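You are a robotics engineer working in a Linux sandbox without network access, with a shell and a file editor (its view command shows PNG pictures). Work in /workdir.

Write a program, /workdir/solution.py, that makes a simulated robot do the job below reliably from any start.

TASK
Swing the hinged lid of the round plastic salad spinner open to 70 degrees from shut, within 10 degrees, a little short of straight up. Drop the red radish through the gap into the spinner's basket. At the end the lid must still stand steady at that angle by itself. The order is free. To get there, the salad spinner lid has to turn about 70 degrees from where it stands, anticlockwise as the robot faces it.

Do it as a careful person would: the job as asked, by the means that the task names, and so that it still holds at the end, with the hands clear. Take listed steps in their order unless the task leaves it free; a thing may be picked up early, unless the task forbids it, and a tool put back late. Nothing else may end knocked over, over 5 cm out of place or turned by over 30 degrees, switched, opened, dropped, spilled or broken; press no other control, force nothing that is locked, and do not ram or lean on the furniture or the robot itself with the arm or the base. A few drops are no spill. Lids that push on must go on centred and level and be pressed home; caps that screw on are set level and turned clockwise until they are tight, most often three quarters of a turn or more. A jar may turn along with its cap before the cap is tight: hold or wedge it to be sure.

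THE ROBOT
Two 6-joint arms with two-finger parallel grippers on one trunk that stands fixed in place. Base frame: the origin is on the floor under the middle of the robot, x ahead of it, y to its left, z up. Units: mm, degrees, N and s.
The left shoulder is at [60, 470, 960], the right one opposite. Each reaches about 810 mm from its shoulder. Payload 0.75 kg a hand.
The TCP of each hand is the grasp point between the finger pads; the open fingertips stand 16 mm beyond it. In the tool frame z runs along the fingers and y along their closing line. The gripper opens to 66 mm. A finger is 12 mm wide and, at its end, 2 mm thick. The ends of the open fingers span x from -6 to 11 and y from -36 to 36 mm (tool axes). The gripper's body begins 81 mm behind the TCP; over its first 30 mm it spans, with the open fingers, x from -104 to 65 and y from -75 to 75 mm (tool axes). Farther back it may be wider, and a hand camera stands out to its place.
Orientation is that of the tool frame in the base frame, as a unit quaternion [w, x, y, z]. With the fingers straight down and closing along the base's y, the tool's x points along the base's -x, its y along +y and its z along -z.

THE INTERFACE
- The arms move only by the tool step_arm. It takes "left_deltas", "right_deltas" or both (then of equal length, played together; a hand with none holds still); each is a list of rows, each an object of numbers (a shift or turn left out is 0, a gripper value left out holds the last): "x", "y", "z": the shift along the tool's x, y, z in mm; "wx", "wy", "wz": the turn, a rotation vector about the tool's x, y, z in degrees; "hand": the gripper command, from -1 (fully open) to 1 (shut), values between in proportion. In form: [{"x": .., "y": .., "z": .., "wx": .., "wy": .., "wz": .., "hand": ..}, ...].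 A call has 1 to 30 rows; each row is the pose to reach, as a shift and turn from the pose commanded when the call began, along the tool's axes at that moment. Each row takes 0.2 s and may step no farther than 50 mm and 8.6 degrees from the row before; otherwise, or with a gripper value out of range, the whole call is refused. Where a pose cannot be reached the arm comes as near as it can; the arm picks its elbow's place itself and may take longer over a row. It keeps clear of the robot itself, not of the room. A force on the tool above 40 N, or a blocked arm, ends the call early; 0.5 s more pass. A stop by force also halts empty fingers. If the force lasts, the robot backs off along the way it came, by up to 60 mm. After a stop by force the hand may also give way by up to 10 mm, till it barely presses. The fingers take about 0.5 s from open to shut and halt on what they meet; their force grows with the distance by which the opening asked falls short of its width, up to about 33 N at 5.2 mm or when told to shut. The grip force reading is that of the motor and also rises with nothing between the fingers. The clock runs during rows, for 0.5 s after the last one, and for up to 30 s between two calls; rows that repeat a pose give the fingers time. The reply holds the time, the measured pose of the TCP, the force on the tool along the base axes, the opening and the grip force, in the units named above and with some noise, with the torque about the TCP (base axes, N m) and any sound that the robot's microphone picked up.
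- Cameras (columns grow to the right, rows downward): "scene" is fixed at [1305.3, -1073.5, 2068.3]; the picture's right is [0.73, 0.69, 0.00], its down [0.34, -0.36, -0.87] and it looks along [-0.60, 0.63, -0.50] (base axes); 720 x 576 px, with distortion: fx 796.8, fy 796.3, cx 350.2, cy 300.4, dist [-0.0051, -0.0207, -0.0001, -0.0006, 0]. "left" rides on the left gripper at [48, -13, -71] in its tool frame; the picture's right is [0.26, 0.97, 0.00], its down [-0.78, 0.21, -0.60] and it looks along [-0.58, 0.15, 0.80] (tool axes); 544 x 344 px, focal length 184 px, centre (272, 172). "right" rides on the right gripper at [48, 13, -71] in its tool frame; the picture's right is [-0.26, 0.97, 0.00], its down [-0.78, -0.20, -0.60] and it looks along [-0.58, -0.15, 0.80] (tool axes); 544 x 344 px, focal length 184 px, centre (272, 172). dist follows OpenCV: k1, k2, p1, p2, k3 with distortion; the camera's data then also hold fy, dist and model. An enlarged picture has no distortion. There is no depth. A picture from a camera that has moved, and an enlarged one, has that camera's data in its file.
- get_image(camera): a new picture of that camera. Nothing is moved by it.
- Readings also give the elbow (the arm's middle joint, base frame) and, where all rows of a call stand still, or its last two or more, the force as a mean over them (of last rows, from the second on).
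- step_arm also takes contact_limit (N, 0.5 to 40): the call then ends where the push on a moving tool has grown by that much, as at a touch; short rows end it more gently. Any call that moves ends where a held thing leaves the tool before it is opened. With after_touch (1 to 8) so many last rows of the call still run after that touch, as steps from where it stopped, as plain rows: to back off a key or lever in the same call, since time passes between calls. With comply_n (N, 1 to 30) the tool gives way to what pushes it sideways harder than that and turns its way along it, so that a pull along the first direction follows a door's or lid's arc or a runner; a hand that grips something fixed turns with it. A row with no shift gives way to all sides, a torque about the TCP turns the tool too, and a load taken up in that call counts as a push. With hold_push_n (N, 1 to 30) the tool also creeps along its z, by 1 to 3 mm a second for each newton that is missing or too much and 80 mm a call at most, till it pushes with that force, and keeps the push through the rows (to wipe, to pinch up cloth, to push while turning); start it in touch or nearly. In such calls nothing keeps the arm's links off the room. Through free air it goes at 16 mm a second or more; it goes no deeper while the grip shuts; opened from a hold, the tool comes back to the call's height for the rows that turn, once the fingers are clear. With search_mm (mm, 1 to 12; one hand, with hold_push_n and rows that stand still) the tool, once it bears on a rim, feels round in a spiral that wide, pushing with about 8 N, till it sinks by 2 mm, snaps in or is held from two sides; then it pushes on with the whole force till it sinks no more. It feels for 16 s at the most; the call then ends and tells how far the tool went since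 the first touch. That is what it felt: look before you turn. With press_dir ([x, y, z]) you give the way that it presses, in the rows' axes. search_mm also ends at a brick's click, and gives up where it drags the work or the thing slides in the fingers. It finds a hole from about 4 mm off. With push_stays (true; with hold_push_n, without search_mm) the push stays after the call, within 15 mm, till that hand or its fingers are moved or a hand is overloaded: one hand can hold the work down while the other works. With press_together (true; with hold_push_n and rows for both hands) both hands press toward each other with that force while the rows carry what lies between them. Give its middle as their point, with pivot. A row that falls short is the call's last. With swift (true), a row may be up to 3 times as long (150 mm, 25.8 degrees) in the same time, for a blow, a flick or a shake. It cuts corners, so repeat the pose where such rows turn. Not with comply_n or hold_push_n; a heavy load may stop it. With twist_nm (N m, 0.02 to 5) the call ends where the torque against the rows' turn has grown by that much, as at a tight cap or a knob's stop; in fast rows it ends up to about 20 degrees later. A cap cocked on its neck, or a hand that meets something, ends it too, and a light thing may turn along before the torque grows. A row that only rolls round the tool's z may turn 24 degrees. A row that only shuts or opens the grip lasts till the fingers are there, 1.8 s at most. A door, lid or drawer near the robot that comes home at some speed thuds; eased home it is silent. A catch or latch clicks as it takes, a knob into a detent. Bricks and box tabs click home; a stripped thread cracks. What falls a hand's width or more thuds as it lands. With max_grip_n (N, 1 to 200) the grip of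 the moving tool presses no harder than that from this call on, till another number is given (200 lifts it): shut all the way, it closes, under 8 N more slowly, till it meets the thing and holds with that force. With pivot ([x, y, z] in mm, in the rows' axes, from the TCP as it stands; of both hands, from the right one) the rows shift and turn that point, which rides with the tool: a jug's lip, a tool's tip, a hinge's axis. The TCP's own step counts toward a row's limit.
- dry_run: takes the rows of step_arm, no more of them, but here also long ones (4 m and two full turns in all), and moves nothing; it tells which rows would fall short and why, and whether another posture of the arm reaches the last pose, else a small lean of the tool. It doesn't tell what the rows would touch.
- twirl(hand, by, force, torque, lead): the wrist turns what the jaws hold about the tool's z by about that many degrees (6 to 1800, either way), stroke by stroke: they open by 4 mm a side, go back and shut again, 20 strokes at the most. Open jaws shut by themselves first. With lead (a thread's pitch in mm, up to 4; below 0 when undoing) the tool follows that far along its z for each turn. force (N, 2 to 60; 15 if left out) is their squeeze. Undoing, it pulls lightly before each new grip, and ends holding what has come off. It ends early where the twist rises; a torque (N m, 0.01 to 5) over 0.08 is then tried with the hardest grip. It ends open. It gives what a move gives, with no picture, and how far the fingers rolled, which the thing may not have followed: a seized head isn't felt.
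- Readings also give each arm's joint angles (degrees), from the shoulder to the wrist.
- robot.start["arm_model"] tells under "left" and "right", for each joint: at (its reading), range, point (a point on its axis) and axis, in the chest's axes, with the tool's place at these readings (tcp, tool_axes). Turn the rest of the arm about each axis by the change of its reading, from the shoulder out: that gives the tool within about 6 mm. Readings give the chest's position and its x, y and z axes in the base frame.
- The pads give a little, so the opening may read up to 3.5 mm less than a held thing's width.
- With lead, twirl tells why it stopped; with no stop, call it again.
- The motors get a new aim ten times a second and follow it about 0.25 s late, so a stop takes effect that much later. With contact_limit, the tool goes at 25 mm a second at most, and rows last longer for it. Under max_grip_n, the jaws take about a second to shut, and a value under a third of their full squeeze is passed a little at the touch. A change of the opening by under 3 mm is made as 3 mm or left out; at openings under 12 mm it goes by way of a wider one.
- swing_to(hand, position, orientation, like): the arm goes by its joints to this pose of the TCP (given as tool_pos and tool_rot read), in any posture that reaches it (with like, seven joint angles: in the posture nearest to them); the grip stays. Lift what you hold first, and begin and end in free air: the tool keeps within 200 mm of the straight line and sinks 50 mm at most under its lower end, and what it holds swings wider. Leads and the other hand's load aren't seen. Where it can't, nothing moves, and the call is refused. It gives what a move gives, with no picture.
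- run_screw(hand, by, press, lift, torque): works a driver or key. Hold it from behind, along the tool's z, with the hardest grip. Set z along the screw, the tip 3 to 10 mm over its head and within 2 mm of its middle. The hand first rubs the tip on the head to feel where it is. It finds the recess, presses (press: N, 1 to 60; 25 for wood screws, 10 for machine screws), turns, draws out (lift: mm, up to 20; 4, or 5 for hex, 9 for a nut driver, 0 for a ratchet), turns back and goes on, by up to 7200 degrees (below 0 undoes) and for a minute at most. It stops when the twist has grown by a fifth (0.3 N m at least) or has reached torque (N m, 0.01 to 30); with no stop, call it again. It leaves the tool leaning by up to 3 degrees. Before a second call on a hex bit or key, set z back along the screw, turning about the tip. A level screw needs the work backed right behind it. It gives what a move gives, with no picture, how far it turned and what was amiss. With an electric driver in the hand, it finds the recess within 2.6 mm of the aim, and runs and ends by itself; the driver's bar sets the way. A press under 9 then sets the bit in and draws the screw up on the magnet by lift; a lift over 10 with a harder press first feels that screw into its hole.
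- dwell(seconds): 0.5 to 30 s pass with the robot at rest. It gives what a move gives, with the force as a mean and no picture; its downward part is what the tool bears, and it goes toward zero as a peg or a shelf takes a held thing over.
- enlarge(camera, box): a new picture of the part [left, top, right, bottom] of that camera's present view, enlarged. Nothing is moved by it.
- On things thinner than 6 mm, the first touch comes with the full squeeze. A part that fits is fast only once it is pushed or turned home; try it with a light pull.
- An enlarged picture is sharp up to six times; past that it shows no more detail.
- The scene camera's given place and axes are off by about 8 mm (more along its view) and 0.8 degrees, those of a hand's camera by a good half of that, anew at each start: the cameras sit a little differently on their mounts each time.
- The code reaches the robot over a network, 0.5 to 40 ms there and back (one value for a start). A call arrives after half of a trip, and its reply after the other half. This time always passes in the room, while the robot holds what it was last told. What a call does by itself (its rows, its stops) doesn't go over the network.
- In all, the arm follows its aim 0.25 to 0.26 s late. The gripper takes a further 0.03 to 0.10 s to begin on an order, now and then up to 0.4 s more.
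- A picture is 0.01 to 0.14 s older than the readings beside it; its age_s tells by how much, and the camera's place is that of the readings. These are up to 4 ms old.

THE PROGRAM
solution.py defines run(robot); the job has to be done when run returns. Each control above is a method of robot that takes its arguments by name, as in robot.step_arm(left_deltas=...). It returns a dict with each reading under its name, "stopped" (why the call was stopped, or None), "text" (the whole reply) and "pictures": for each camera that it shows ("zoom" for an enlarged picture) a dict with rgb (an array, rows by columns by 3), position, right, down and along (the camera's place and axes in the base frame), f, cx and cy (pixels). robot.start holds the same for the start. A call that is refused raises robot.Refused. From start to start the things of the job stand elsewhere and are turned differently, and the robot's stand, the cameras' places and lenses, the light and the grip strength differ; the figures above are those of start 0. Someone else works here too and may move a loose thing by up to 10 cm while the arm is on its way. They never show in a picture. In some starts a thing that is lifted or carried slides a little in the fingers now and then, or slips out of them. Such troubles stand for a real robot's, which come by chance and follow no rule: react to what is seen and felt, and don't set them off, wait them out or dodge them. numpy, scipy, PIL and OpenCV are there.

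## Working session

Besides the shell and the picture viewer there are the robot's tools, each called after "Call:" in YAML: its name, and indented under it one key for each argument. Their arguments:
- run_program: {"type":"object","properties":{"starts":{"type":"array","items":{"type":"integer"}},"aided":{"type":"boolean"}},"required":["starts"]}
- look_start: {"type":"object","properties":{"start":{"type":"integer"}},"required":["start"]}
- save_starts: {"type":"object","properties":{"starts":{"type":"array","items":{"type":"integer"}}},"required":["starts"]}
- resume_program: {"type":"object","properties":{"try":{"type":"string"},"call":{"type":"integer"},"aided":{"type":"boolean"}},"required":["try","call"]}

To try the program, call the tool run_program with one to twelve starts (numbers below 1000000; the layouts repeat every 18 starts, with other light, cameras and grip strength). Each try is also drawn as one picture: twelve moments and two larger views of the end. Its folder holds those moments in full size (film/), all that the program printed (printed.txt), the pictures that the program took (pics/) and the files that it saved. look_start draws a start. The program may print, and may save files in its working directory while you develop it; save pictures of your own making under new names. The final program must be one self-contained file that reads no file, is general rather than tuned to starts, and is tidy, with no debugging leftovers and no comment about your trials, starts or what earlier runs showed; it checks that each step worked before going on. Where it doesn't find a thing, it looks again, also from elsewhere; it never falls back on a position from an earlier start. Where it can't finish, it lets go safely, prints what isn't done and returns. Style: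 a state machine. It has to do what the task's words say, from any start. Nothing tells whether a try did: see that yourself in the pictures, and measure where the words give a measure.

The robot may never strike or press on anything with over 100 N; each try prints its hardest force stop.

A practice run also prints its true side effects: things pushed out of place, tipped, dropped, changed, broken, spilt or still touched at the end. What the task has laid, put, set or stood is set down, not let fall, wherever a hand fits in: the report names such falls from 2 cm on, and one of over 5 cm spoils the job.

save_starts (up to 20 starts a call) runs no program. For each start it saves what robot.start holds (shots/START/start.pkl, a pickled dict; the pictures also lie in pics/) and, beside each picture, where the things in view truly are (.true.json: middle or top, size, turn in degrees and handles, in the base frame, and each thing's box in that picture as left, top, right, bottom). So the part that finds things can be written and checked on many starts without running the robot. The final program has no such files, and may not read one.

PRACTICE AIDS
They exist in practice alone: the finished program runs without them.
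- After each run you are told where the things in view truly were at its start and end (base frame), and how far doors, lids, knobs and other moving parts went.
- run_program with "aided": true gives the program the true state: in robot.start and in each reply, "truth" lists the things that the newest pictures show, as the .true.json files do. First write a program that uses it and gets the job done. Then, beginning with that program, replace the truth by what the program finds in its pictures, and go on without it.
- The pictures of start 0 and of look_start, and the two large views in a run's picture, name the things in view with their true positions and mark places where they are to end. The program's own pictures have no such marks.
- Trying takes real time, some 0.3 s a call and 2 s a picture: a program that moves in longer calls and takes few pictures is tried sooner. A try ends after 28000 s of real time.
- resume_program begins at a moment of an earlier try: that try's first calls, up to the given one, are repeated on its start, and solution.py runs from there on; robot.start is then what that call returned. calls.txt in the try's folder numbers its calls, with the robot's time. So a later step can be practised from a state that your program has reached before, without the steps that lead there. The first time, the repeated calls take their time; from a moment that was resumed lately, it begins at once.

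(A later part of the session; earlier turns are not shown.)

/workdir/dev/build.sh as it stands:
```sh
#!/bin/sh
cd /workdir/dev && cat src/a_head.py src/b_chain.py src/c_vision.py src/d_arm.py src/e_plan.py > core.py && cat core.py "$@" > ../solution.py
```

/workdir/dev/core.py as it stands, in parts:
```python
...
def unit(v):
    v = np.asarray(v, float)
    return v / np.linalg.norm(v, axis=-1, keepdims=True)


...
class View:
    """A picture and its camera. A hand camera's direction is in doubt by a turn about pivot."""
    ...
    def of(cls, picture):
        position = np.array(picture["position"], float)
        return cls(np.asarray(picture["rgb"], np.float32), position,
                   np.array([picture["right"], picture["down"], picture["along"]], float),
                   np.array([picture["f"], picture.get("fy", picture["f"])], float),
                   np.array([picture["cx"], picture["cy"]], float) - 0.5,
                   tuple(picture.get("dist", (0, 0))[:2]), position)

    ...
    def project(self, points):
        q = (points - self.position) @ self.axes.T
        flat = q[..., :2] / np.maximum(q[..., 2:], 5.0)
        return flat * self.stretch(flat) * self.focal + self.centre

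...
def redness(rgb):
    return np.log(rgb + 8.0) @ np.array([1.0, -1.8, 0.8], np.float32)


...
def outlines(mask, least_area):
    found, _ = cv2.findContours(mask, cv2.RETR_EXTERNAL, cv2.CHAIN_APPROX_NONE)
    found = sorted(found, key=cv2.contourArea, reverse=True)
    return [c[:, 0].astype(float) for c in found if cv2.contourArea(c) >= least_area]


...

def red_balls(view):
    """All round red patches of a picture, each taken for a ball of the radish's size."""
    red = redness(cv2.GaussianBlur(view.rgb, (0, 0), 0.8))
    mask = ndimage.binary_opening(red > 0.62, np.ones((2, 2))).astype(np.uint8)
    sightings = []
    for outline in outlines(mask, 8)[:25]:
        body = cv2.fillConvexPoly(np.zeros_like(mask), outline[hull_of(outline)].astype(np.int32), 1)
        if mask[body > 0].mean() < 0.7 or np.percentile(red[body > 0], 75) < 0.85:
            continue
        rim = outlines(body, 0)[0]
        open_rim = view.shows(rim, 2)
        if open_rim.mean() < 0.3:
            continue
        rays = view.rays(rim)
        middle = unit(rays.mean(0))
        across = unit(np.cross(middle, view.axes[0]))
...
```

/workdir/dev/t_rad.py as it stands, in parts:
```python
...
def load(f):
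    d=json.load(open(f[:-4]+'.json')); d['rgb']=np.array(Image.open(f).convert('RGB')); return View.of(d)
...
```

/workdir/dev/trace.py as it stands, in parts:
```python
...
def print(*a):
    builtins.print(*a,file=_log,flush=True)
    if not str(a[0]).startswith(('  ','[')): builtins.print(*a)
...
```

```bash
cd /workdir/dev; cat src/f_job.py; cat trace.py
```

```text
# ---------------------------------------------------------------- the job

class Job:
    """The states of the job. Each does one step, checks it and returns the state that comes next."""

    VISITS = {"decide": 40, "swing_lid": 24, "inspect_lid": 14, "recover": 8}
    USUAL_VISITS = 9

    def __init__(self, robot):
        self.robot = robot
        self.arms = self.left, self.right = Arm(robot, "left"), Arm(robot, "right")
        self.hand = self.left       # the arm at work
        self.spinner = None
        self.lid_aim = LID_AIM
        self.hook = None            # set while the left hand is astride the lid
        self.radish = None
        self.grasp_axes = None
        self.counter_felt = None    # height of the radish's middle where the working hand took it
        self.drop = None
        self.dropped = False

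    def run(self):
        visits = Counter()
        state = self.find_spinner
        while state:
            name = state.__name__
            visits[name] += 1
            if visits[name] > self.VISITS.get(name, self.USUAL_VISITS):
                return self.give_up()
            try:
                state = state()
            except (Trouble, self.robot.Refused) as trouble:
                print(f"{name}: {trouble}")
                state = self.recover

    # ------------------------------------------------------------ helpers

    @property
    def room(self):
        return Room(self.spinner)

    @property
    def lid_is_set(self):
        return self.spinner is not None and LID_LOW <= self.spinner.angle <= LID_HIGH

    def use(self, arm):
        if arm is not self.hand:
            self.hand.park(self.room)
            self.hand = arm

    def scene(self):
        return View.of(self.robot.get_image(camera="scene")["pictures"]["scene"])

    def pictures_from(self, postures):
        for joints in postures:
            self.hand.travel(joints, self.room)
            yield self.hand.look()

    def lookouts(self):
        """Pictures of the counter: from the fixed camera, then from each hand, raised and turned inward."""
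        yield self.scene()
        for arm, inward in ((self.left, -1), (self.right, 1)):
            for heading, tilt in ((35, 30), (60, 30), (50, 10), (10, 25)):
                tcp = arm.chain.shoulder + turn(Z, inward * heading) @ [300, 0, 300]
                goal = arm.solve(tcp, tool_axes(inward * heading, tilt))
                if self.spinner:
                    self.use(arm)
                    arm.travel(goal, self.room)
                else:
                    arm.follow(arm.spaced([arm.joints, goal], 25.0))
                yield arm.look()
            yield self.scene()
            if not self.spinner:
                arm.follow(arm.spaced([arm.joints, arm.rest], 25.0))

    def see_spinner(self, doubt):
        """Bring the spinner's pose and the left hand's skew up to date. False if it is not seen."""
        arm, view = self.left, self.left.look()
        if arm.holds_radish:
            covered = view.project(arm.tcp + corners(HELD - 12, HELD + 12) @ arm.axes.T)
            view = replace(view, blind=(*view.blind, covered))
        spinner, rotation, match = refind_spinner(view, self.spinner, doubt)
        if match >= GOOD_MATCH:
            self.spinner = replace(spinner, angle=max(spinner.angle, 0.0))
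            arm.skew = rotation @ arm.skew
        return match >= GOOD_MATCH

    def expect_spinner(self, place_doubt=5.0, angle_doubt=1.0):
        """Look at the spinner from close by and make sure that it still stands where it did."""
        before = self.spinner
        if not self.see_spinner((*[place_doubt] * 3, place_doubt / 7, angle_doubt, 2)):
            raise Trouble("the lid is not seen from here")
        if np.linalg.norm(self.spinner.foot - before.foot) > 25:
            raise Trouble("the spinner has moved")

    def radish_in(self, view, rise=0.0, doubt=12.0):
        """Where this picture shows the radish, lying so far above the counter and within reach; or None."""
        sightings = sorted(red_balls(view), key=lambda sighting: sighting.spread / sighting.distance)
        for sighting in sightings:
            place = sighting.at_level(self.room.counter + rise + RADISH_RADIUS, doubt)
            if place is not None and 150 < place[0] < Room.DEPTH and any(
                    np.linalg.norm(place - arm.chain.shoulder) < 800 for arm in self.arms):
                return place
        return None

    def radish_in_hand(self):
        """Where the hand's camera shows the radish between the fingers, in the tool frame; or None."""
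        arm = self.hand
        for sighting in red_balls(arm.look()):
            place, ray = (sighting.place - arm.tcp) @ arm.axes, sighting.ray @ arm.axes
            if np.linalg.norm(place - HELD) < 25:
                return place + ray * (PAD_X - place[0]) / ray[0]
        return None

    def taker(self):
        """The arm to fetch the radish: the left one if it can do so with ease, for it has to drop it."""
        for tight, arm in itertools.product((False, True), self.arms):
            if plan_grasp(arm, self.spinner, self.radish, tight) is not None:
                return arm
        return min(self.arms, key=lambda arm: np.linalg.norm(self.radish - arm.chain.shoulder))

    def expect_radish_held(self):
        if not self.hand.holds_radish:
            raise Trouble("the radish has left the fingers")

    # ------------------------------------------------------------ finding out how things stand

    def find_spinner(self):
        level = self.left.chain.shoulder[2] + 80
        for view in self.lookouts():
            spinner, _, match = find_shut_spinner(view, level, 4.0 if view.blind else 0.3)
            if match > 0.45:
                self.spinner = spinner
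                return self.inspect_lid
        raise Trouble("the spinner is not in sight")

    def inspect_lid(self):
        """Measure the spinner's place and the lid's angle with the left hand's camera."""
        self.use(self.left)
        if self.spinner.angle < 30:
            views = itertools.product((35, 50), (200, 260), (15, 0, 30))
        else:
            views = itertools.product((60, 70, 50), (220, 260), (50, 40, 30))
        target = (self.spinner.on_lid(Spinner.TOP * Z) * 2 + self.spinner.on_bowl(Spinner.RIM * Z)) / 3
        for joints in itertools.islice(viewpoints(self.left, self.room, target, views), 0, 8, 2):
            self.left.travel(joints, self.room)
            if self.see_spinner((25, 25, 25, 1, 3 if self.spinner.angle else 0.01, 4)):
                return self.decide
        return self.find_spinner

    def decide(self):
        if self.hand.holds_radish:
            return self.carry_to_gap if self.lid_is_set and self.hand is self.left else self.set_radish_down
        if not self.lid_is_set:
            return self.hook_tab
        return self.finish if self.dropped else self.find_radish

    # ------------------------------------------------------------ the lid

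    def hook_tab(self):
        self.use(self.left)
        arm, hook = self.left, plan_hook(self.left, self.spinner)
        arm.travel(arm.solve(*hook.pose(self.spinner, self.spinner.angle, 10, 70)), self.room)
        self.expect_spinner()
        arm.settle(*hook.pose(self.spinner, self.spinner.angle, 10, 35), tolerance=3.0)
        for _ in range(3):
            self.expect_spinner()
            pose = hook.pose(self.spinner, self.spinner.angle, 10)
            if np.linalg.norm(arm.tcp - pose[0]) < 4:
                self.hook = hook
                return self.swing_lid
            arm.settle(*pose, tolerance=2.5)
        raise Trouble("the finger does not get under the tab")

    def swing_lid(self):
        """One leg of the lid's arc: the lower finger lifts it, or the upper one eases it down."""
        arm, hook = self.left, self.hook
        change = np.clip(self.lid_aim - self.spinner.angle, -20, 20)
        if abs(change) < 2:
            return self.let_go_of_lid
        slack = hook.gap if change < 0 else 0.0
        arc = np.linspace(hook.angle_of(self.spinner, arm.tcp), self.spinner.angle + change - slack, 5)
        with suppress(Halt):    # the picture tells how far the lid has come
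            arm.slide([hook.pose(self.spinner, angle) for angle in arc[1:]], step=7.0)
        pushed = hook.angle_of(self.spinner, arm.tcp) + slack
        self.spinner = replace(self.spinner, angle=max(pushed, 0.0))
        self.expect_spinner(place_doubt=1.0, angle_doubt=4.0)
        if abs(self.spinner.angle - pushed) > 6:
            raise Trouble("the lid does not follow the finger")
        return self.swing_lid if abs(self.lid_aim - self.spinner.angle) > 3 else self.let_go_of_lid

    def let_go_of_lid(self):
        """Take the finger off the tab, and draw it out only if the lid stays where it is."""
        arm, hook, angle = self.left, self.hook, self.spinner.angle
        arm.slide([hook.pose(self.spinner, angle, 20)], step=7.0)
        self.robot.dwell(seconds=3)
        self.expect_spinner(place_doubt=1.0, angle_doubt=4.0)
        if self.spinner.angle < angle - 2:
            if self.lid_aim + 2 > LID_HIGH:
                raise Trouble("the lid does not stand by itself")
            self.lid_aim += 2
            return self.swing_lid
        arm.slide([hook.pose(self.spinner, angle, 20, back) for back in (35, 70)])
        self.hook = None
        return self.inspect_lid

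    # ------------------------------------------------------------ the radish

    def find_radish(self):
        for view in self.lookouts():
            self.radish = self.radish_in(view, doubt=20.0)
            if self.radish is not None:
                return self.check_basket if self.spinner.surrounds(self.radish) else self.approach_radish
        return self.check_basket

    def approach_radish(self):
        """Look at the radish from above with the hand that is to take it, and plan the grasp."""
        self.use(self.taker())
        arm = self.hand
        views = itertools.product((15, 25, 35, 45, 55), (170, 220), (0, 20, -20))
        postures = itertools.islice(viewpoints(arm, self.room, self.radish, views), 0, 4, 3)
        places = (self.radish_in(view) for view in self.pictures_from(postures))
        self.radish = next((place for place in places if place is not None), None)
        if self.radish is None:
            return self.find_radish
        if self.spinner.surrounds(self.radish):
            return self.check_basket
        for tight in (False, True):
            self.grasp_axes = plan_grasp(arm, self.spinner, self.radish, tight)
            if self.grasp_axes is not None:
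                return self.reach_radish
        if self.taker() is arm:
            raise Trouble("neither hand can take the radish where it lies")
        return self.approach_radish

    def reach_radish(self):
        """Bring the open fingers round the radish, looking again after every move."""
        arm, axes = self.hand, self.grasp_axes
        arm.travel(arm.solve(*holding_pose(self.radish, axes, 70)), self.room)
        for back, leeway in ((32, 1), (0, 1), (0, 1), (0, 1.2), (0, 1.6), (0, 2.2)):
            place = self.radish_in(arm.look(), doubt=8.0)
            if place is None:
                return self.find_radish
            moved, self.radish = np.linalg.norm(place - self.radish), place
            if moved > 20:
                arm.back_off(50)
                return self.approach_radish
            if np.all(np.abs((place - arm.tcp) @ arm.axes - HELD) < leeway * np.array([2.2, 4.0, 2.8])):
                return self.take_radish
            arm.settle(*holding_pose(place, axes, back), tolerance=2.5 if back else 1.5)
        raise Trouble("the fingers do not get round the radish")

    def take_radish(self):
        arm = self.hand
        arm.shut()
        held = self.radish_in_hand() if arm.holds_radish else None
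        if held is None or not -7 < held[2] < TIP - 3.5:
            arm.release()
            arm.back_off(70)
            return self.approach_radish
        self.counter_felt = (arm.tcp + arm.axes @ held)[2]
        arm.back_off(35)
        self.expect_radish_held()
        return self.decide

    def set_radish_down(self):
        """Put the radish on the counter where both hands reach it."""
        arm = self.hand
        place = plan_handover(self.arms, self.spinner)
        axes = plan_grasp(arm, self.spinner, place)
        place[2] = self.counter_felt
        arm.travel(arm.solve(*holding_pose(place, axes, 35)), self.room)
        self.expect_radish_held()
        held = self.radish_in_hand()
        place[2] += 0.0 if held is None else (axes @ (HELD - held))[2]
        arm.settle(*holding_pose(place, axes, 8), tolerance=3.0)
        arm.settle(*holding_pose(place, axes), tolerance=2.0)
        arm.release()
        arm.back_off(70)
        self.radish = self.radish_in(arm.look())
        return self.approach_radish if self.lid_is_set and self.radish is not None else self.decide

    def carry_to_gap(self):
        """Bring the radish over the rim from the robot's side, where both hands can reach the counter."""
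        arm = self.left
        self.drop = spot, axes, way = plan_drop(arm, self.spinner)
        entry = holding_pose(self.spinner.on_bowl(spot), axes, way)[0]
        for short in (150, 0):
            arm.travel(arm.solve(entry - short * unit(entry * [1, 1, 0]), axes), self.room)
            self.expect_radish_held()
        return self.drop_radish

    def drop_radish(self):
        arm, (spot, axes, way) = self.left, self.drop
        hub = find_hub(arm.look(), self.spinner)
        shift = None if hub is None else hub - self.spinner.on_bowl(Spinner.FLOOR * Z)
        if shift is None or np.linalg.norm(shift) > 25:
            raise Trouble("the basket is not seen under the hand")
        place = self.spinner.on_bowl(spot) + 0.7 * shift    # the rest is put down to the wrist's skew
        arm.slide([holding_pose(place, axes, back) for back in (way / 2, 0)])
        arm.release()
        arm.slide([holding_pose(place, axes, back) for back in (way / 2, way)])
        return self.check_basket

    def check_basket(self):
        """Look into the basket, from where the hand is and then from above, till the radish is seen."""
        self.use(self.left)
        views = ((55, 240, 30), (55, 280, 15), (55, 200, 30))
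        postures = viewpoints(self.left, self.room, self.spinner.on_bowl(Spinner.FLOOR * Z), views, -150, 1.0)
        for view in itertools.chain([self.left.look()], self.pictures_from(postures)):
            self.radish = self.radish_in(view, rise=Spinner.FLOOR)
            if self.radish is not None:
                self.dropped = self.spinner.surrounds(self.radish)
                return self.inspect_lid if self.dropped else self.approach_radish
        return self.find_radish

    # ------------------------------------------------------------ the end, and what goes wrong

    def finish(self):
        """See that the lid stays put, and take the hands away."""
        angle = self.spinner.angle
        self.robot.dwell(seconds=5)
        self.expect_spinner(angle_doubt=3.0)
        if abs(self.spinner.angle - angle) > 1.5 or not self.lid_is_set:
            return self.decide
        self.left.park(self.room)
        print(f"Done: the lid stands at {self.spinner.angle:.0f} degrees and the radish lies in the basket.")
        return None

    def withdraw(self):
        """Get the working hand into free air; a lid that it bears is first laid down."""
        arm, hook, self.hook = self.hand, self.hook, None
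        if hook and self.spinner.angle < LID_LOW:
            arc = np.linspace(hook.angle_of(self.spinner, arm.tcp), -2, 9)
            if abs(arc[0] - self.spinner.angle) < 6:
                arm.slide([hook.pose(self.spinner, angle) for angle in arc[1:]], step=7.0)
                self.spinner = replace(self.spinner, angle=0.0)
        if self.spinner and arm.clearance(arm.joints, self.room) < 30:
            arm.back_off(70)
        if not arm.holds_radish and arm.opening < FULL_OPENING - 1:
            arm.release()

    def recover(self):
        self.withdraw()
        if self.spinner is None:
            return self.find_spinner
        return self.decide if self.hand is self.right and self.hand.holds_radish else self.inspect_lid

    def give_up(self):
        steps = [self.withdraw]
        if self.hand.holds_radish:
            steps.append(self.set_radish_down)
        if self.spinner:
            steps.append(lambda: self.hand.park(self.room))
        for step in steps:
            with suppress(Trouble, self.robot.Refused):
                step()
        if not self.lid_is_set:
            print("Not done: the lid does not stand at about 70 degrees.")
        if not self.dropped:
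            print("Not done: the radish was not seen in the basket.")
        if self.lid_is_set and self.dropped:
            print("Not done: the last check of the lid could not be made.")


def run(robot):
    Job(robot).run()


# ---- development trace
import builtins
_log=open('trace.txt','w')
def print(*a):
    builtins.print(*a,file=_log,flush=True)
    if not str(a[0]).startswith(('  ','[')): builtins.print(*a)
np.set_printoptions(suppress=True, precision=1, linewidth=200)
def _wrap(cls, name, show):
    f = getattr(cls, name)
    def g(self, *a, **k):
        r = f(self, *a, **k); show(self, r, *a, **k); return r
    g.__name__ = name
    setattr(cls, name, g)
_T = {'t': 0, 'F': 0}
def _take(arm, r, reply):
    _T['t'] = reply['time_s']; _T['F'] = max(_T['F'], np.linalg.norm(reply[arm.side + '_contact_force']))
_wrap(Arm, 'take', _take)
def _state(job, r):
    print(f"[{_T['t']:.0f}s F{_T['F']:.0f}] -> {r.__name__ if r else None} {job.hand.side[0]} open {job.hand.opening:.1f}"); _T['F'] = 0
for _n in 'find_spinner inspect_lid hook_tab swing_lid let_go_of_lid find_radish approach_radish reach_radish take_radish set_radish_down carry_to_gap drop_radish check_basket finish recover'.split():
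    _wrap(Job, _n, _state)
_rf = refind_spinner
def refind_spinner(*a):
    f = _rf(*a); print(f'    lid {f[0].foot} yaw {f[0].yaw:.1f} ang {f[0].angle:.1f} turn {to_rotvec(f[1])} m {f[2]:.2f}'); return f
_wrap(Job, 'radish_in', lambda j, r, v, **k: print('    rad', r, '' if r is None or not v.blind else ((r - j.hand.tcp) @ j.hand.axes, j.hand.mount.offset, round(float(np.linalg.norm(r - v.position)))), [round(b.distance) for b in red_balls(v)]))
_wrap(Job, 'radish_in_hand', lambda j, r: print('    held', r))

_wrap(Mount, 'learn', lambda m, r, v: (print('    mount', m.offset) if np.linalg.norm(m.offset - getattr(m, '_o', 99)) > 1.5 else None, setattr(m, '_o', m.offset)))
_pd = plan_drop
def plan_drop(*a):
    d = _pd(*a); print('    drop', d[0], round(d[2])); return d
_fh = find_hub
def find_hub(v, s):
    h = _fh(v, s); print('    hub', None if h is None else h - s.foot); return h
```

```bash
cd /workdir; ls runs | tail -12; cat runs/015_start56/trace.txt | cut -c1-190
```

```text
014_start52
014_start53
015_start48
015_start52
015_start54
015_start55
015_start56
015_start58
015_start59
015_start60
015_start61
015_start64
    mount [ 2.3 -2.5 -1.9]
    mount [-2.3 -3.2  1.9]
[0s F1] -> inspect_lid l open 65.9
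    lid [533.4 150.5 914.1] yaw -0.3 ang -0.7 turn [-2.1  3.4 -0.8] m 0.95
[5s F16] -> decide l open 65.9
    lid [523.5 136.7 921.3] yaw -0.6 ang 1.2 turn [ 0.5 -0.4  2. ] m 0.98
    lid [523.6 137.  920.8] yaw -0.5 ang 1.1 turn [-0.1  0.2 -0.4] m 0.90
    lid [522.7 136.8 921. ] yaw -0.6 ang 1.2 turn [ 0.  -0.2  0. ] m 0.89
[22s F26] -> swing_lid l open 65.9
    lid [522.6 139.5 919.7] yaw -0.6 ang 20.1 turn [-0.  -0.2  0. ] m 0.90
[27s F25] -> swing_lid l open 65.9
    lid [522.4 140.9 918.4] yaw -0.6 ang 40.2 turn [-0.4 -0.   0.1] m 0.89
[31s F27] -> swing_lid l open 65.9
    lid [523.4 141.7 916.6] yaw -0.6 ang 60.9 turn [-0.5  0.3 -0.2] m 0.84
[36s F22] -> swing_lid l open 65.9
    lid [524.6 141.9 915.9] yaw -0.7 ang 73.9 turn [-0.2  0.   0.4] m 0.96
[39s F19] -> let_go_of_lid l open 65.9
    lid [525.3 141.8 916.1] yaw -0.7 ang 73.8 turn [ 0.1 -0.2  0.2] m 0.92
[48s F17] -> inspect_lid l open 65.9
    lid [531.  143.3 920.8] yaw -0.5 ang 74.1 turn [ 0.9  1.2 -2.2] m 0.82
[57s F17] -> decide l open 65.9
    rad [529.6 -29.8 930.4]  [1090]
[57s F0] -> approach_radish l open 65.9
    rad [505.8 -37.8 933.4] (array([ -2.6,  12.3, 151.1]), array([-2.5, -2.7,  1.7]), 224) [226]
[68s F26] -> reach_radish r open 65.9
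    rad [509.5 -40.  930.6] (array([ 3.8, -5.5, 77.7]), array([-2.5, -2.7,  1.7]), 152) [155]
    rad [512.6 -40.9 928.6] (array([ 1.2, -1.4, 38.1]), array([-2.3, -2.7,  1.4]), 116) [117]
    rad [514.3 -42.  926.4] (array([ 0.6, -1. ,  5.3]), array([-2.3, -3. ,  1.4]), 87) [87]
[80s F30] -> take_radish r open 65.9
    held None
[87s F32] -> approach_radish r open 65.9
    rad [498.2 -12.1 935.9] (array([-31.4,  31.5, 164.7]), array([-2.5, -2.7,  1.7]), 246) [245]
[89s F25] -> reach_radish r open 65.9
    rad [503.  -11.6 931.4] (array([ 0.1, -2. , 79. ]), array([-2.3, -2.7,  1.2]), 154) [157]
    rad [507.1 -11.4 928.1] (array([ 1.5, -4.1, 41.4]), array([-2.3, -3. ,  1.2]), 119) [121]
    rad [510.3 -11.3 925.1] (array([ 2.2, -1.1,  8.2]), array([-2.3, -3. ,  1.2]), 88) [89]
    rad [510.2 -11.4 925. ] (array([ 2.3, -0.9,  4.4]), array([-2.3, -2.7,  1.4]), 85) [86]
[101s F35] -> take_radish r open 65.9
    held [2.5 1.2 2.8]
[106s F35] -> decide r open 25.9
    held [2.5 2.  0.2]
    rad [360.3  -3.8 929.5] (array([-6.5,  2.4, 67. ]), array([-1.5, -2.7,  1.4]), 145) [146]
[120s F30] -> approach_radish r open 65.9
    rad [362.4   4.5 938.2] (array([-16.5,   3.6, 153.3]), array([ 2.3, -3. , -2.2]), 237) [233]
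[131s F21] -> reach_radish l open 65.9
    rad [363.5   2.5 935.4] (array([ 2.6, -0. , 75.8]), array([ 2.3, -2.7, -1.9]), 157) [157]
    rad [364.2   0.7 930.8] (array([ 0.5, -0.5, 40.2]), array([ 2.3, -2.7, -1.9]), 124) [126]
    rad [365.3  -1.2 926.8] (array([ 2. , -0.5,  9.4]), array([ 2.1, -3.2, -2.2]), 97) [98]
    rad [365.8  -1.1 926.1] (array([2.1, 0.6, 4.6]), array([ 2.3, -2.7, -2.4]), 93) [94]
[148s F26] -> take_radish l open 65.9
    held [ 2.5 -1.9  1. ]
[153s F24] -> decide l open 27.0
    drop [-7.9 -0.3 86.1] 80
[165s F29] -> drop_radish l open 25.6
    hub [-8.  7. 14.]
[172s F10] -> check_basket l open 65.9
    rad [531.5 149.6 942.6] (array([ 13.7,   0.1, 151.2]), array([ 2.1, -2.5, -2.2]), 228) [235]
[172s F0] -> inspect_lid l open 65.9
    lid [529.9 142.2 919.8] yaw -0.5 ang 74.3 turn [-0.4  0.1 -0.3] m 0.75
[176s F22] -> decide l open 65.9
    lid [530.6 142.2 919.6] yaw -0.5 ang 74.2 turn [ 0.1 -0.   0.1] m 0.79
Done: the lid stands at 74 degrees and the radish lies in the basket.
[187s F15] -> None l open 65.9
```

```bash
cd /workdir; for s in 52 48 54 55 58 59 60 61 64; do echo == $s; grep -E "^\[|held|drop |hub" runs/015_start$s/trace.txt | sed -e 's/ -> /:/' | tr '\n' ';' | sed -e 's/ open / /g' -e 's/  */ /g' | cut -c1-1300; echo; done
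```

```text
== 52
[0s F1]:inspect_lid l 66.0;[6s F21]:decide l 66.0;[22s F33]:swing_lid l 66.0;[26s F21]:swing_lid l 66.0;[31s F33]:swing_lid l 66.0;[36s F25]:swing_lid l 66.0;[40s F23]:let_go_of_lid l 66.0;[48s F21]:inspect_lid l 66.0;[57s F23]:decide l 66.0;[57s F0]:approach_radish l 66.0;[66s F15]:reach_radish r 66.0;[73s F18]:take_radish r 66.0; held [2.5 0.2 2. ];[78s F9]:decide r 25.7; held [ 2.5 -0.2 1.7];[88s F23]:approach_radish r 65.8;[100s F21]:reach_radish l 66.0;[109s F25]:take_radish l 66.0; held [2.5 0.8 4.4];[114s F10]:decide l 25.5; drop [ -7.5 -0.1 100.7] 70;[126s F33]:drop_radish l 25.1; hub [-2. -2. 14.];[133s F20]:check_basket l 66.0;[133s F0]:inspect_lid l 66.0;[136s F25]:decide l 66.0;[148s F18]:None l 66.0;

== 48
[0s F1]:inspect_lid l 66.1;[5s F11]:decide l 66.1;[21s F23]:swing_lid l 66.1;[26s F29]:swing_lid l 66.1;[31s F26]:swing_lid l 66.1;[35s F21]:swing_lid l 66.1;[39s F20]:let_go_of_lid l 66.1;[48s F17]:inspect_lid l 66.1;[57s F18]:decide l 66.1;[57s F0]:approach_radish l 66.1;[62s F20]:reach_radish l 66.1;[71s F21]:take_radish l 66.1; held [ 2.5 -1.9 7.4];[76s F27]:decide l 27.7; drop [-7.1 0.3 70.6] 93;[90s F17]:drop_radish l 27.7; hub [-5. 10. 14.];[98s F28]:check_basket l 65.7;[98s F0]:inspect_lid l 65.7;[101s F20]:decide l 65.7;[113s F15]:None l 65.7;

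== 54
[0s F1]:inspect_lid l 66.0;[5s F16]:decide l 66.0;[22s F27]:swing_lid l 66.0;[27s F14]:swing_lid l 66.0;[31s F18]:swing_lid l 66.0;[36s F21]:swing_lid l 66.0;[40s F20]:let_go_of_lid l 66.0;[48s F16]:inspect_lid l 66.0;[58s F18]:decide l 66.0;[58s F0]:approach_radish l 66.0;[64s F2]:reach_radish l 66.0;[71s F23]:take_radish l 66.0; held [2.5 0.6 7.6];[75s F13]:decide l 25.5; drop [-8.2 0. 74.7] 90;[89s F28]:drop_radish l 25.2; hub [ -2. -10. 14.];[96s F30]:check_basket l 66.0;[96s F0]:inspect_lid l 66.0;[99s F21]:decide l 66.0;[111s F14]:None l 66.0;

== 55
[0s F1]:inspect_lid l 65.9;[5s F15]:decide l 65.9;[22s F25]:swing_lid l 65.9;[27s F25]:swing_lid l 65.9;[32s F26]:swing_lid l 65.9;[36s F18]:swing_lid l 65.9;[40s F21]:let_go_of_lid l 65.9;[49s F17]:inspect_lid l 65.9;[58s F20]:decide l 65.9;[58s F0]:approach_radish l 65.9;[65s F5]:reach_radish l 65.9;[85s F30]:take_radish l 65.9; held [2.5 2.8 7.2];[89s F29]:decide l 22.1; drop [-9.2 1.8 90.4] 77;[102s F21]:drop_radish l 21.6; hub [-3. -5. 14.];[110s F11]:check_basket l 65.9;[110s F0]:inspect_lid l 65.9;[113s F23]:decide l 65.9;[124s F14]:None l 65.9;

== 58
[0s F1]:inspect_lid l 66.0;[5s F19]:decide l 66.0;[22s F24]:swing_lid l 66.0;[27s F14]:swing_lid l 66.0;[32s F23]:swing_lid l 66.0;[36s F20]:swing_lid l 66.0;[40s F21]:let_go_of_lid l 66.0;[49s F18]:inspect_lid l 66.0;[59s F22]:decide l 66.0;[59s F0]:approach_radish l 66.0;[64s F25]:reach_radish l 66.0;[75s F27]:take_radish l 66.0; held [ 2.5 -0.6 7.4];[79s F31]:decide l 25.2; drop [-8. 0.1 91.7] 75;[90s F34]:drop_radish l 24.8; hub [-5. -9. 14.];[96s F10]:check_basket l 66.0;[96s F0]:inspect_lid l 66.0;[100s F25]:decide l 66.0;[112s F17]:None l 66.0;

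== 59
[0s F2]:inspect_lid l 65.9;[6s F17]:decide l 65.9;[22s F23]:swing_lid l 65.9;[27s F11]:swing_lid l 65.9;[31s F25]:swing_lid l 65.9;[36s F14]:swing_lid l 65.9;[40s F18]:let_go_of_lid l 65.9;[48s F18]:inspect_lid l 65.9;[58s F13]:decide l 65.9;[58s F0]:approach_radish l 65.9;[64s F23]:reach_radish l 65.9;[74s F20]:take_radish l 65.9; held [2.5 0.5 9.7];[79s F19]:decide l 28.1; drop [-8.1 -0.3 99.8] 70;[92s F27]:drop_radish l 28.1; hub [ 5. 4. 14.];[99s F11]:check_basket l 65.9;[99s F0]:inspect_lid l 65.9;[102s F13]:decide l 65.9;[114s F14]:None l 65.9;

== 60
[0s F2]:inspect_lid l 66.0;[6s F19]:decide l 66.0;[22s F26]:swing_lid l 66.0;[27s F24]:swing_lid l 66.0;[32s F28]:swing_lid l 66.0;[36s F23]:swing_lid l 66.0;[40s F20]:let_go_of_lid l 66.0;[49s F18]:inspect_lid l 66.0;[58s F21]:decide l 66.0;[58s F0]:approach_radish l 66.0;[66s F16]:reach_radish r 66.0;[76s F13]:take_radish r 66.0; held [2.5 0.8 5.5];[81s F7]:decide r 27.0; held [2.5 1.7 1.1];[94s F23]:approach_radish r 36.6;[104s F23]:reach_radish l 66.0;[116s F31]:take_radish l 66.0; held [ 2.5 -1.1 5. ];[121s F10]:decide l 26.0; drop [-8.7 0. 89.3] 78;[133s F30]:drop_radish l 26.0; hub [ -2. -17. 14.];[140s F13]:check_basket l 66.0;[140s F0]:inspect_lid l 66.0;[143s F24]:decide l 66.0;[154s F17]:None l 66.0;

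== 61
[0s F1]:inspect_lid l 66.1;[5s F17]:decide l 66.1;[22s F26]:swing_lid l 66.1;[26s F23]:swing_lid l 66.1;[31s F25]:swing_lid l 66.1;[36s F22]:swing_lid l 66.1;[39s F19]:let_go_of_lid l 66.1;[48s F17]:inspect_lid l 66.1;[57s F18]:decide l 66.1;[57s F0]:approach_radish l 66.1;[66s F13]:reach_radish r 66.1;[74s F18]:take_radish r 66.1; held [2.5 0.1 1.8];[79s F16]:decide r 28.1; held [2.5 1.1 1.7];[89s F25]:approach_radish r 66.1;[100s F20]:reach_radish l 66.1;[108s F22]:take_radish l 66.1; held [ 2.5 -0. 4.8];[113s F22]:decide l 24.3; drop [-4.8 1.8 66.6] 98;[125s F31]:drop_radish l 24.3; hub [-3. 2. 14.];[133s F17]:check_basket l 66.1;[133s F0]:inspect_lid l 66.1;[136s F21]:decide l 66.1;[148s F15]:None l 66.1;

== 64
[0s F1]:inspect_lid l 66.0;[6s F23]:decide l 66.0;[24s F29]:swing_lid l 66.0;[28s F34]:swing_lid l 66.0;[33s F30]:swing_lid l 66.0;[38s F25]:swing_lid l 66.0;[41s F22]:let_go_of_lid l 66.0;[50s F21]:inspect_lid l 66.0;[59s F21]:decide l 66.0;[59s F0]:approach_radish l 66.0;[68s F15]:reach_radish r 66.0;[79s F16]:take_radish r 66.0; held [ 2.5 -0.5 5.2];[84s F9]:decide r 25.8; held [ 2.5 -1.1 5.9];[97s F24]:approach_radish r 65.8;[109s F18]:reach_radish l 66.0;[116s F20]:take_radish l 66.0; held [ 2.5 -0.4 0.7];[121s F9]:decide l 28.0; drop [-8.8 0.1 98.4] 71;[134s F28]:drop_radish l 28.2; hub [ 3. -3. 14.];[140s F19]:check_basket l 66.0;[140s F0]:inspect_lid l 66.0;[144s F24]:decide l 66.0;[155s F16]:None l 66.0;
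```

```bash
cd /workdir/runs/015_start56; cat calls.txt | sed -n 28,52p | cut -c1-200; ls pics | tr '\n' ' '; cat /workdir/dev/mont.py; cat printed.txt
```

```text
28 68.0 s step_arm
29 68.0 s get_image
30 70.1 s step_arm
31 70.1 s get_image
32 72.8 s step_arm
33 73.8 s step_arm
34 73.8 s get_image
35 76.1 s step_arm
36 77.0 s step_arm
37 78.0 s step_arm
38 78.9 s step_arm
39 79.8 s step_arm
40 79.8 s get_image
41 82.9 s step_arm
42 83.0 s get_image
43 84.7 s step_arm
44 87.0 s step_arm
45 88.9 s step_arm
46 88.9 s get_image
47 91.2 s step_arm
48 91.2 s get_image
49 93.6 s step_arm
50 93.6 s get_image
51 95.9 s step_arm
52 95.9 s get_image
000_left.json 000_left.png 000_right.json 000_right.png 000_scene.json 000_scene.png 001_scene.json 001_scene.png 003_left.json 003_left.png 007_left.json 007_left.png 010_left.json 010_left.png 012_left.json 012_left.png 015_left.json 015_left.png 017_left.json 017_left.png 020_left.json 020_left.png 022_left.json 022_left.png 026_left.json 026_left.png 032_left.json 032_left.png 033_scene.json 033_scene.png 037_right.json 037_right.png 040_right.json 040_right.png 043_right.json 043_right.png 050_right.json 050_right.png 053_right.json 053_right.png 058_right.json 058_right.png 060_right.json 060_right.png 062_right.json 062_right.png 065_right.json 065_right.png 072_right.json 072_right.png 074_right.json 074_right.png 078_right.json 078_right.png 088_right.json 088_right.png 092_left.json 092_left.png 095_left.json 095_left.png 100_left.json 100_left.png 107_left.json 107_left.png 111_left.json 111_left.png 114_left.json 114_left.png 119_left.json 119_left.png 124_left.json 124_left.png 126_left.json 126_left.png 129_left.json 129_left.png import sys
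from PIL import Image, ImageDraw
def mont(fs,out,cols=3,scale=1.0,label=True):
    ims=[Image.open(f).convert('RGB') for f in fs]
    ims=[i.resize((int(i.width*scale),int(i.height*scale)),Image.LANCZOS) for i in ims]
    w=max(i.width for i in ims);h=max(i.height for i in ims)
    W=Image.new('RGB',(w*cols,h*((len(ims)+cols-1)//cols)))
    for k,i in enumerate(ims):
        if label: ImageDraw.Draw(i).text((3,3),'/'.join(fs[k].split('/')[-3:]).replace('/pics',''),fill=(255,255,0))
        W.paste(i,(w*(k%cols),h*(k//cols)))
    W.save(out)
if __name__=='__main__':
    mont(sys.argv[4:],sys.argv[1],int(sys.argv[2]),float(sys.argv[3]))
Done: the lid stands at 74 degrees and the radish lies in the basket.
```

```bash
cd /workdir/runs/015_start56/pics; python3 /workdir/dev/mont.py /tmp/m56.png 3 1.0 040_right.png 043_right.png 050_right.png 053_right.png 058_right.png 072_right.png
```

```text
(no output)
```

View /tmp/m56.png

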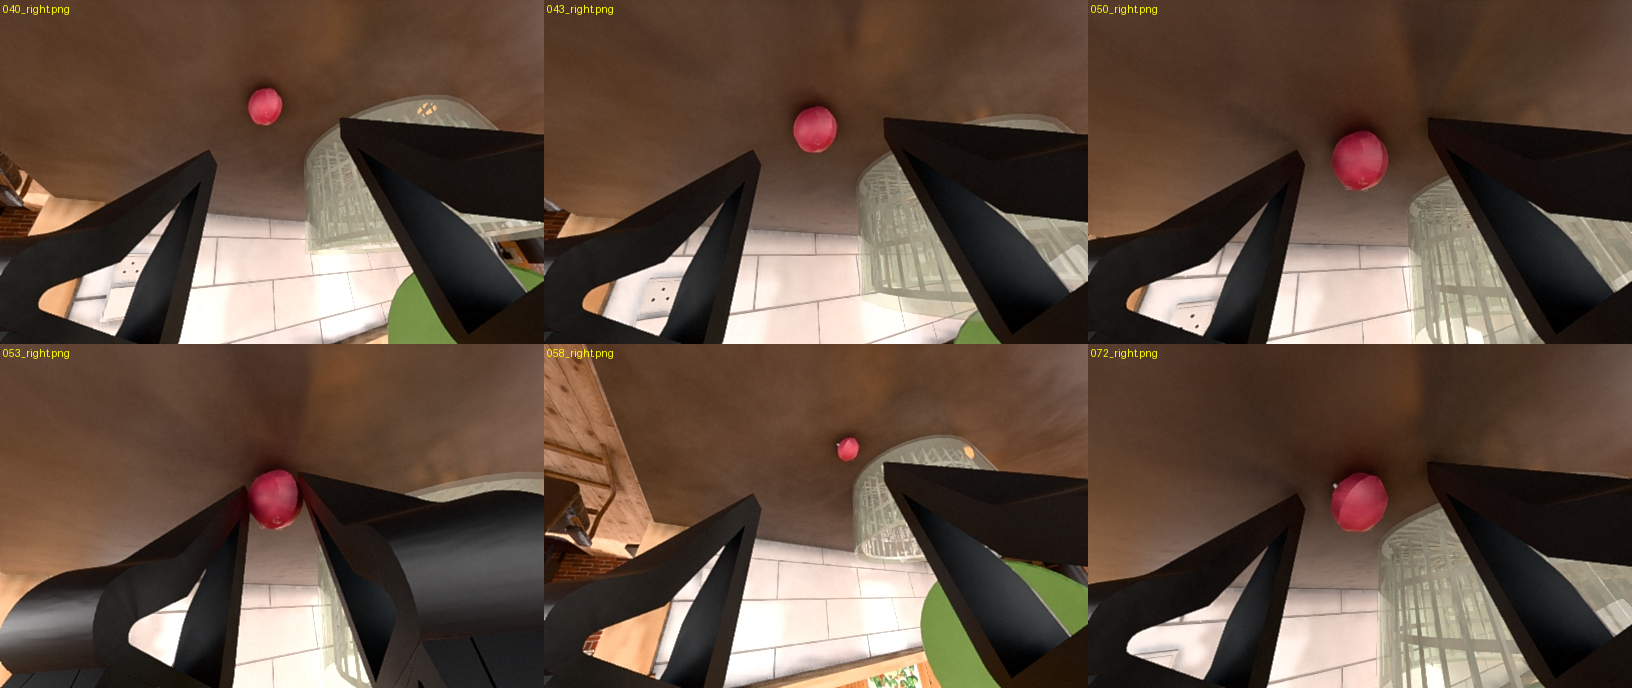

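```bash
cd /workdir/dev; cat > t_held.py <<'EOF'
import sys,json,glob
from core import *
from PIL import Image
f='/workdir/runs/015_start56/pics/053_right'
rgb=np.array(Image.open(f+'.png').convert('RGB')).astype(np.float32)
red=redness(cv2.GaussianBlur(rgb,(0,0),0.8))
mask=ndimage.binary_opening(red>0.62,np.ones((2,2)))
out=np.hstack([rgb,np.dstack([mask*255]*3),np.dstack([np.clip(red*150,0,255)]*3)]).astype(np.uint8)
out=np.hstack([o[90:260,180:380] for o in np.split(out,3,axis=1)])
Image.fromarray(out).resize((1500,425)).save('/tmp/h.png')
print(json.load(open(f+'.json')))
print(rgb[155,275],red[155,275],rgb[170,235],red[170,235],rgb[150,312],red[150,312],rgb[110,280],red[110,280])
EOF
python3 t_held.py
```

```text
{'position': [451.9, -81.5, 978.1], 'right': [-0.5132, 0.8525, 0.0996], 'down': [0.4558, 0.1724, 0.8732], 'along': [0.7271, 0.4936, -0.477], 'f': 183.7, 'cx': 272.0, 'cy': 172.0, 'age_s': 0.032}
[178.  70.  86.] 1.0139292 [37.  7.  6.] 0.9640096 [62. 19. 19.] 0.91187966 [68. 35. 24.] 0.35123804
```

View /tmp/h.png

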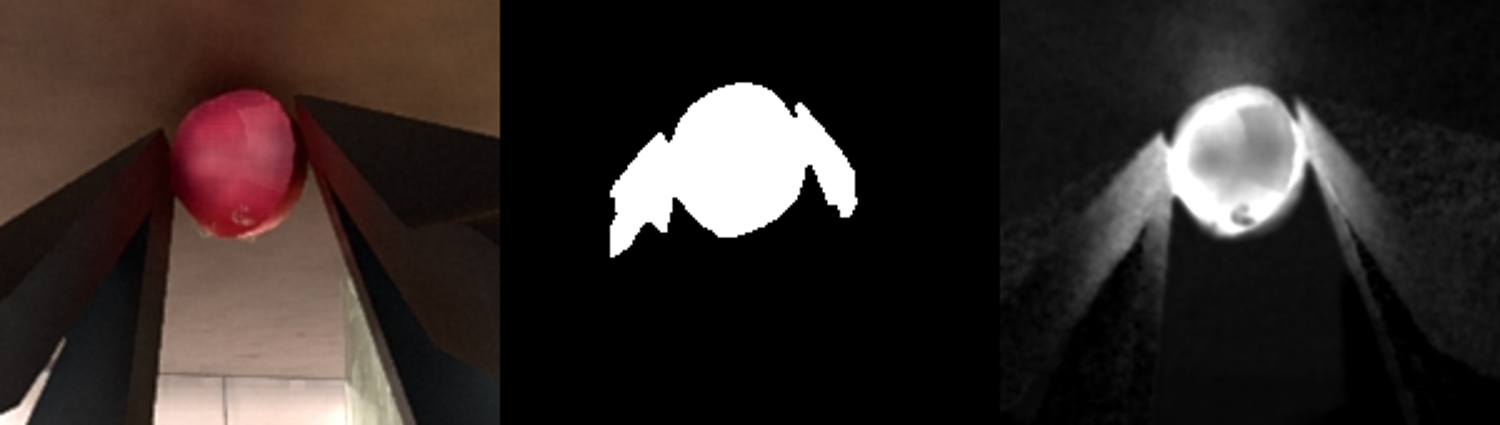

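```bash
cd /workdir/dev; cp core.py core_old.py; python3 - <<'EOF'
import re
p='src/c_vision.py'; s=open(p).read()
s=s.replace('''def red_balls(view):
''','''def without_outgrowths(outline, shape):
    """The outline of a patch's thick part; a red thing's reflections on the fingers fall away."""
    patch = cv2.fillPoly(np.zeros(shape, np.uint8), [outline.astype(np.int32)], 1)
    depth = ndimage.distance_transform_edt(patch)
    thin = 0.55 * depth.max()
    return outlines(patch * (ndimage.distance_transform_edt(depth < thin) < thin + 1.5), 0)[0]


def red_balls(view):
''')
s=s.replace('''    for outline in outlines(mask, 8)[:25]:
        body =''','''    for outline in outlines(mask, 8)[:25]:
        outline = without_outgrowths(outline, mask.shape)
        body =''')
open(p,'w').write(s)
EOF
./build.sh src/f_job.py trace.py
cat > t_balls.py <<'EOF'
import sys,json,glob,time
import numpy as np
import core, core_old
from PIL import Image
from multiprocessing import Pool
def one(f):
    j=json.load(open(f[:-4]+'.json'))
    if 'position' not in j: return None
    j['rgb']=np.array(Image.open(f).convert('RGB'))
    t=time.time(); n=core.red_balls(core.View.of(j)); t=time.time()-t
    o=core_old.red_balls(core_old.View.of(j))
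    return f,[(s.distance,s.ray) for s in o],[(s.distance,s.ray) for s in n],t
fs=sorted(glob.glob('/workdir/runs/01[2345]_start*/pics/*.png'))
print(len(fs))
res=[r for r in Pool(4).map(one,fs) if r]
dd=[];da=[]
for f,o,n,t in res:
    if len(o)!=len(n): print(f[14:],[round(a) for a,_ in o],[round(a) for a,_ in n])
    else:
        for (a,ra),(b,rb) in zip(o,n):
            dd.append(b/a-1); da.append(np.linalg.norm(ra-rb)*a)
            if abs(b/a-1)>0.03: print('   diff',f[14:],round(a),round(b),round(da[-1],1))
print(np.percentile(dd,[1,10,50,90,99]),np.percentile(da,[50,90,99]),max(r[3] for r in res))
EOF
nproc; timeout 550 python3 t_balls.py 2>&1 | tail -70
```

```text
2
   diff 014_start43/pics/068_left.png 120 125 0.8
   diff 014_start43/pics/079_left.png 84 91 1.0
014_start44/pics/010_left.png [] [406]
   diff 014_start44/pics/050_left.png 84 88 0.7
   diff 014_start44/pics/059_left.png 259 267 0.4
014_start45/pics/000_scene.png [1341, 1385] [269, 1357, 1385]
014_start45/pics/001_scene.png [1344, 1387, 4491] [269, 1360, 1387, 4491]
014_start45/pics/033_scene.png [1344, 1414] [270, 1360, 1412]
   diff 014_start45/pics/035_left.png 226 237 0.6
   diff 014_start45/pics/038_left.png 155 168 1.0
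   diff 014_start45/pics/038_left.png 877 942 1.2
   diff 014_start45/pics/040_left.png 120 128 1.0
   diff 014_start45/pics/047_left.png 88 94 1.1
014_start45/pics/050_left.png [] [86]
014_start45/pics/054_left.png [] [89]
014_start48/pics/048_left.png [] [82]
014_start48/pics/052_left.png [] [85]
014_start48/pics/056_left.png [] [87]
   diff 014_start48/pics/059_left.png 78 85 1.7
014_start48/pics/062_left.png [1425] [87, 1425]
014_start48/pics/065_left.png [] [85]
014_start48/pics/068_left.png [] [87]
014_start48/pics/071_left.png [] [85]
014_start48/pics/074_left.png [] [87]
014_start48/pics/077_left.png [] [85]
014_start48/pics/080_left.png [] [88]
014_start48/pics/083_left.png [] [85]
   diff 014_start48/pics/086_left.png 83 88 1.5
014_start48/pics/089_left.png [] [85]
014_start48/pics/092_left.png [] [87]
014_start48/pics/095_left.png [] [85]
014_start49/pics/050_left.png [] [90]
014_start49/pics/054_left.png [] [97]
014_start50/pics/058_left.png [] [85]
   diff 014_start50/pics/062_left.png 82 86 0.7
   diff 014_start51/pics/046_left.png 89 97 2.0
   diff 014_start51/pics/051_left.png 98 106 1.8
   diff 014_start52/pics/057_right.png 102 106 0.6
   diff 014_start53/pics/040_left.png 127 134 0.6
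   diff 014_start53/pics/047_left.png 100 104 0.9
014_start53/pics/049_left.png [] [92]
015_start48/pics/047_left.png [] [79]
015_start48/pics/052_left.png [] [83]
015_start54/pics/045_left.png [] [84]
   diff 015_start54/pics/050_left.png 81 85 0.8
   diff 015_start55/pics/062_left.png 75 80 0.5
   diff 015_start55/pics/067_left.png 75 78 0.3
   diff 015_start55/pics/072_left.png 207 271 5.3
015_start56/pics/053_right.png [] [88]
015_start56/pics/074_right.png [] [77]
015_start56/pics/078_right.png [] [83]
   diff 015_start56/pics/114_left.png 77 83 0.7
015_start56/pics/119_left.png [] [85]
015_start58/pics/050_left.png [] [85]
015_start58/pics/055_left.png [] [87]
   diff 015_start59/pics/050_left.png 81 84 0.3
   diff 015_start60/pics/000_scene.png 1331 1439 1.5
   diff 015_start60/pics/001_scene.png 1320 1438 1.6
   diff 015_start60/pics/033_scene.png 1327 1442 1.6
015_start60/pics/051_right.png [] [83]
015_start60/pics/054_right.png [] [88]
015_start60/pics/086_left.png [] [82]
015_start60/pics/091_left.png [] [96]
   diff 015_start61/pics/048_right.png 71 75 0.3
015_start61/pics/052_right.png [] [78]
   diff 015_start61/pics/066_left.png 150 155 0.6
   diff 015_start61/pics/074_left.png 77 81 1.0
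   diff 015_start61/pics/080_left.png 82 87 0.5
   diff 015_start64/pics/055_right.png 83 87 0.7
[-0.00162925  0.          0.          0.02774773  0.08670304] [0.         0.51535769 1.58202901] 0.9218893051147461
```

```bash
cd /workdir/dev; cat > t_balls2.py <<'EOF'
import sys,json,glob,time
import numpy as np, cv2
import core, core_old
from PIL import Image
tiles=[]
for f in sys.argv[1:]:
    f='/workdir/runs/'+f+'.png'
    j=json.load(open(f[:-4]+'.json')); j['rgb']=np.array(Image.open(f).convert('RGB'))
    v=core.View.of(j)
    n=core.red_balls(v); o=core_old.red_balls(core_old.View.of(j))
    s=n[0]; c=v.project(s.place); rad=v.focal[0]*14.6/s.distance*2.0
    x0,y0=(c-rad).astype(int); w=int(2*rad)
    pad=cv2.copyMakeBorder(j['rgb'],300,300,300,300,cv2.BORDER_CONSTANT)
    k=260/w
    t=cv2.resize(pad[y0+300:y0+300+w,x0+300:x0+300+w],(260,260),interpolation=cv2.INTER_CUBIC)
    for ss,col in ((o,(0,255,255)),(n,(0,255,0))):
        for b in ss:
            a=core.unit(np.cross(b.ray,[0.3,0.2,1])); bb=np.cross(b.ray,a); ph=np.linspace(0,6.283,40)[:,None]
            p=v.project(b.place+14.6*(a*np.cos(ph)+bb*np.sin(ph)))
            for q in ((p-[x0,y0]+0.5)*k): cv2.circle(t,tuple(int(z) for z in q),1,col,-1)
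    cv2.putText(t,f[14:].replace('/pics','')[:-4],(2,12),0,0.42,(255,255,0),1)
    tiles.append(t)
while len(tiles)%6: tiles.append(tiles[0]*0)
Image.fromarray(np.vstack([np.hstack(tiles[i:i+6]) for i in range(0,len(tiles),6)])).save('/tmp/b.png')
EOF
python3 t_balls2.py 014_start43/pics/068_left 014_start45/pics/035_left 014_start45/pics/038_left 014_start45/pics/047_left 014_start45/pics/000_scene 014_start44/pics/010_left 014_start48/pics/059_left 014_start51/pics/046_left 014_start53/pics/040_left 015_start55/pics/072_left 015_start60/pics/033_scene 015_start56/pics/053_right 015_start56/pics/114_left 015_start61/pics/066_left 015_start61/pics/048_right 015_start60/pics/091_left 014_start49/pics/054_left 015_start48/pics/047_left
```

```text
(no output)
```

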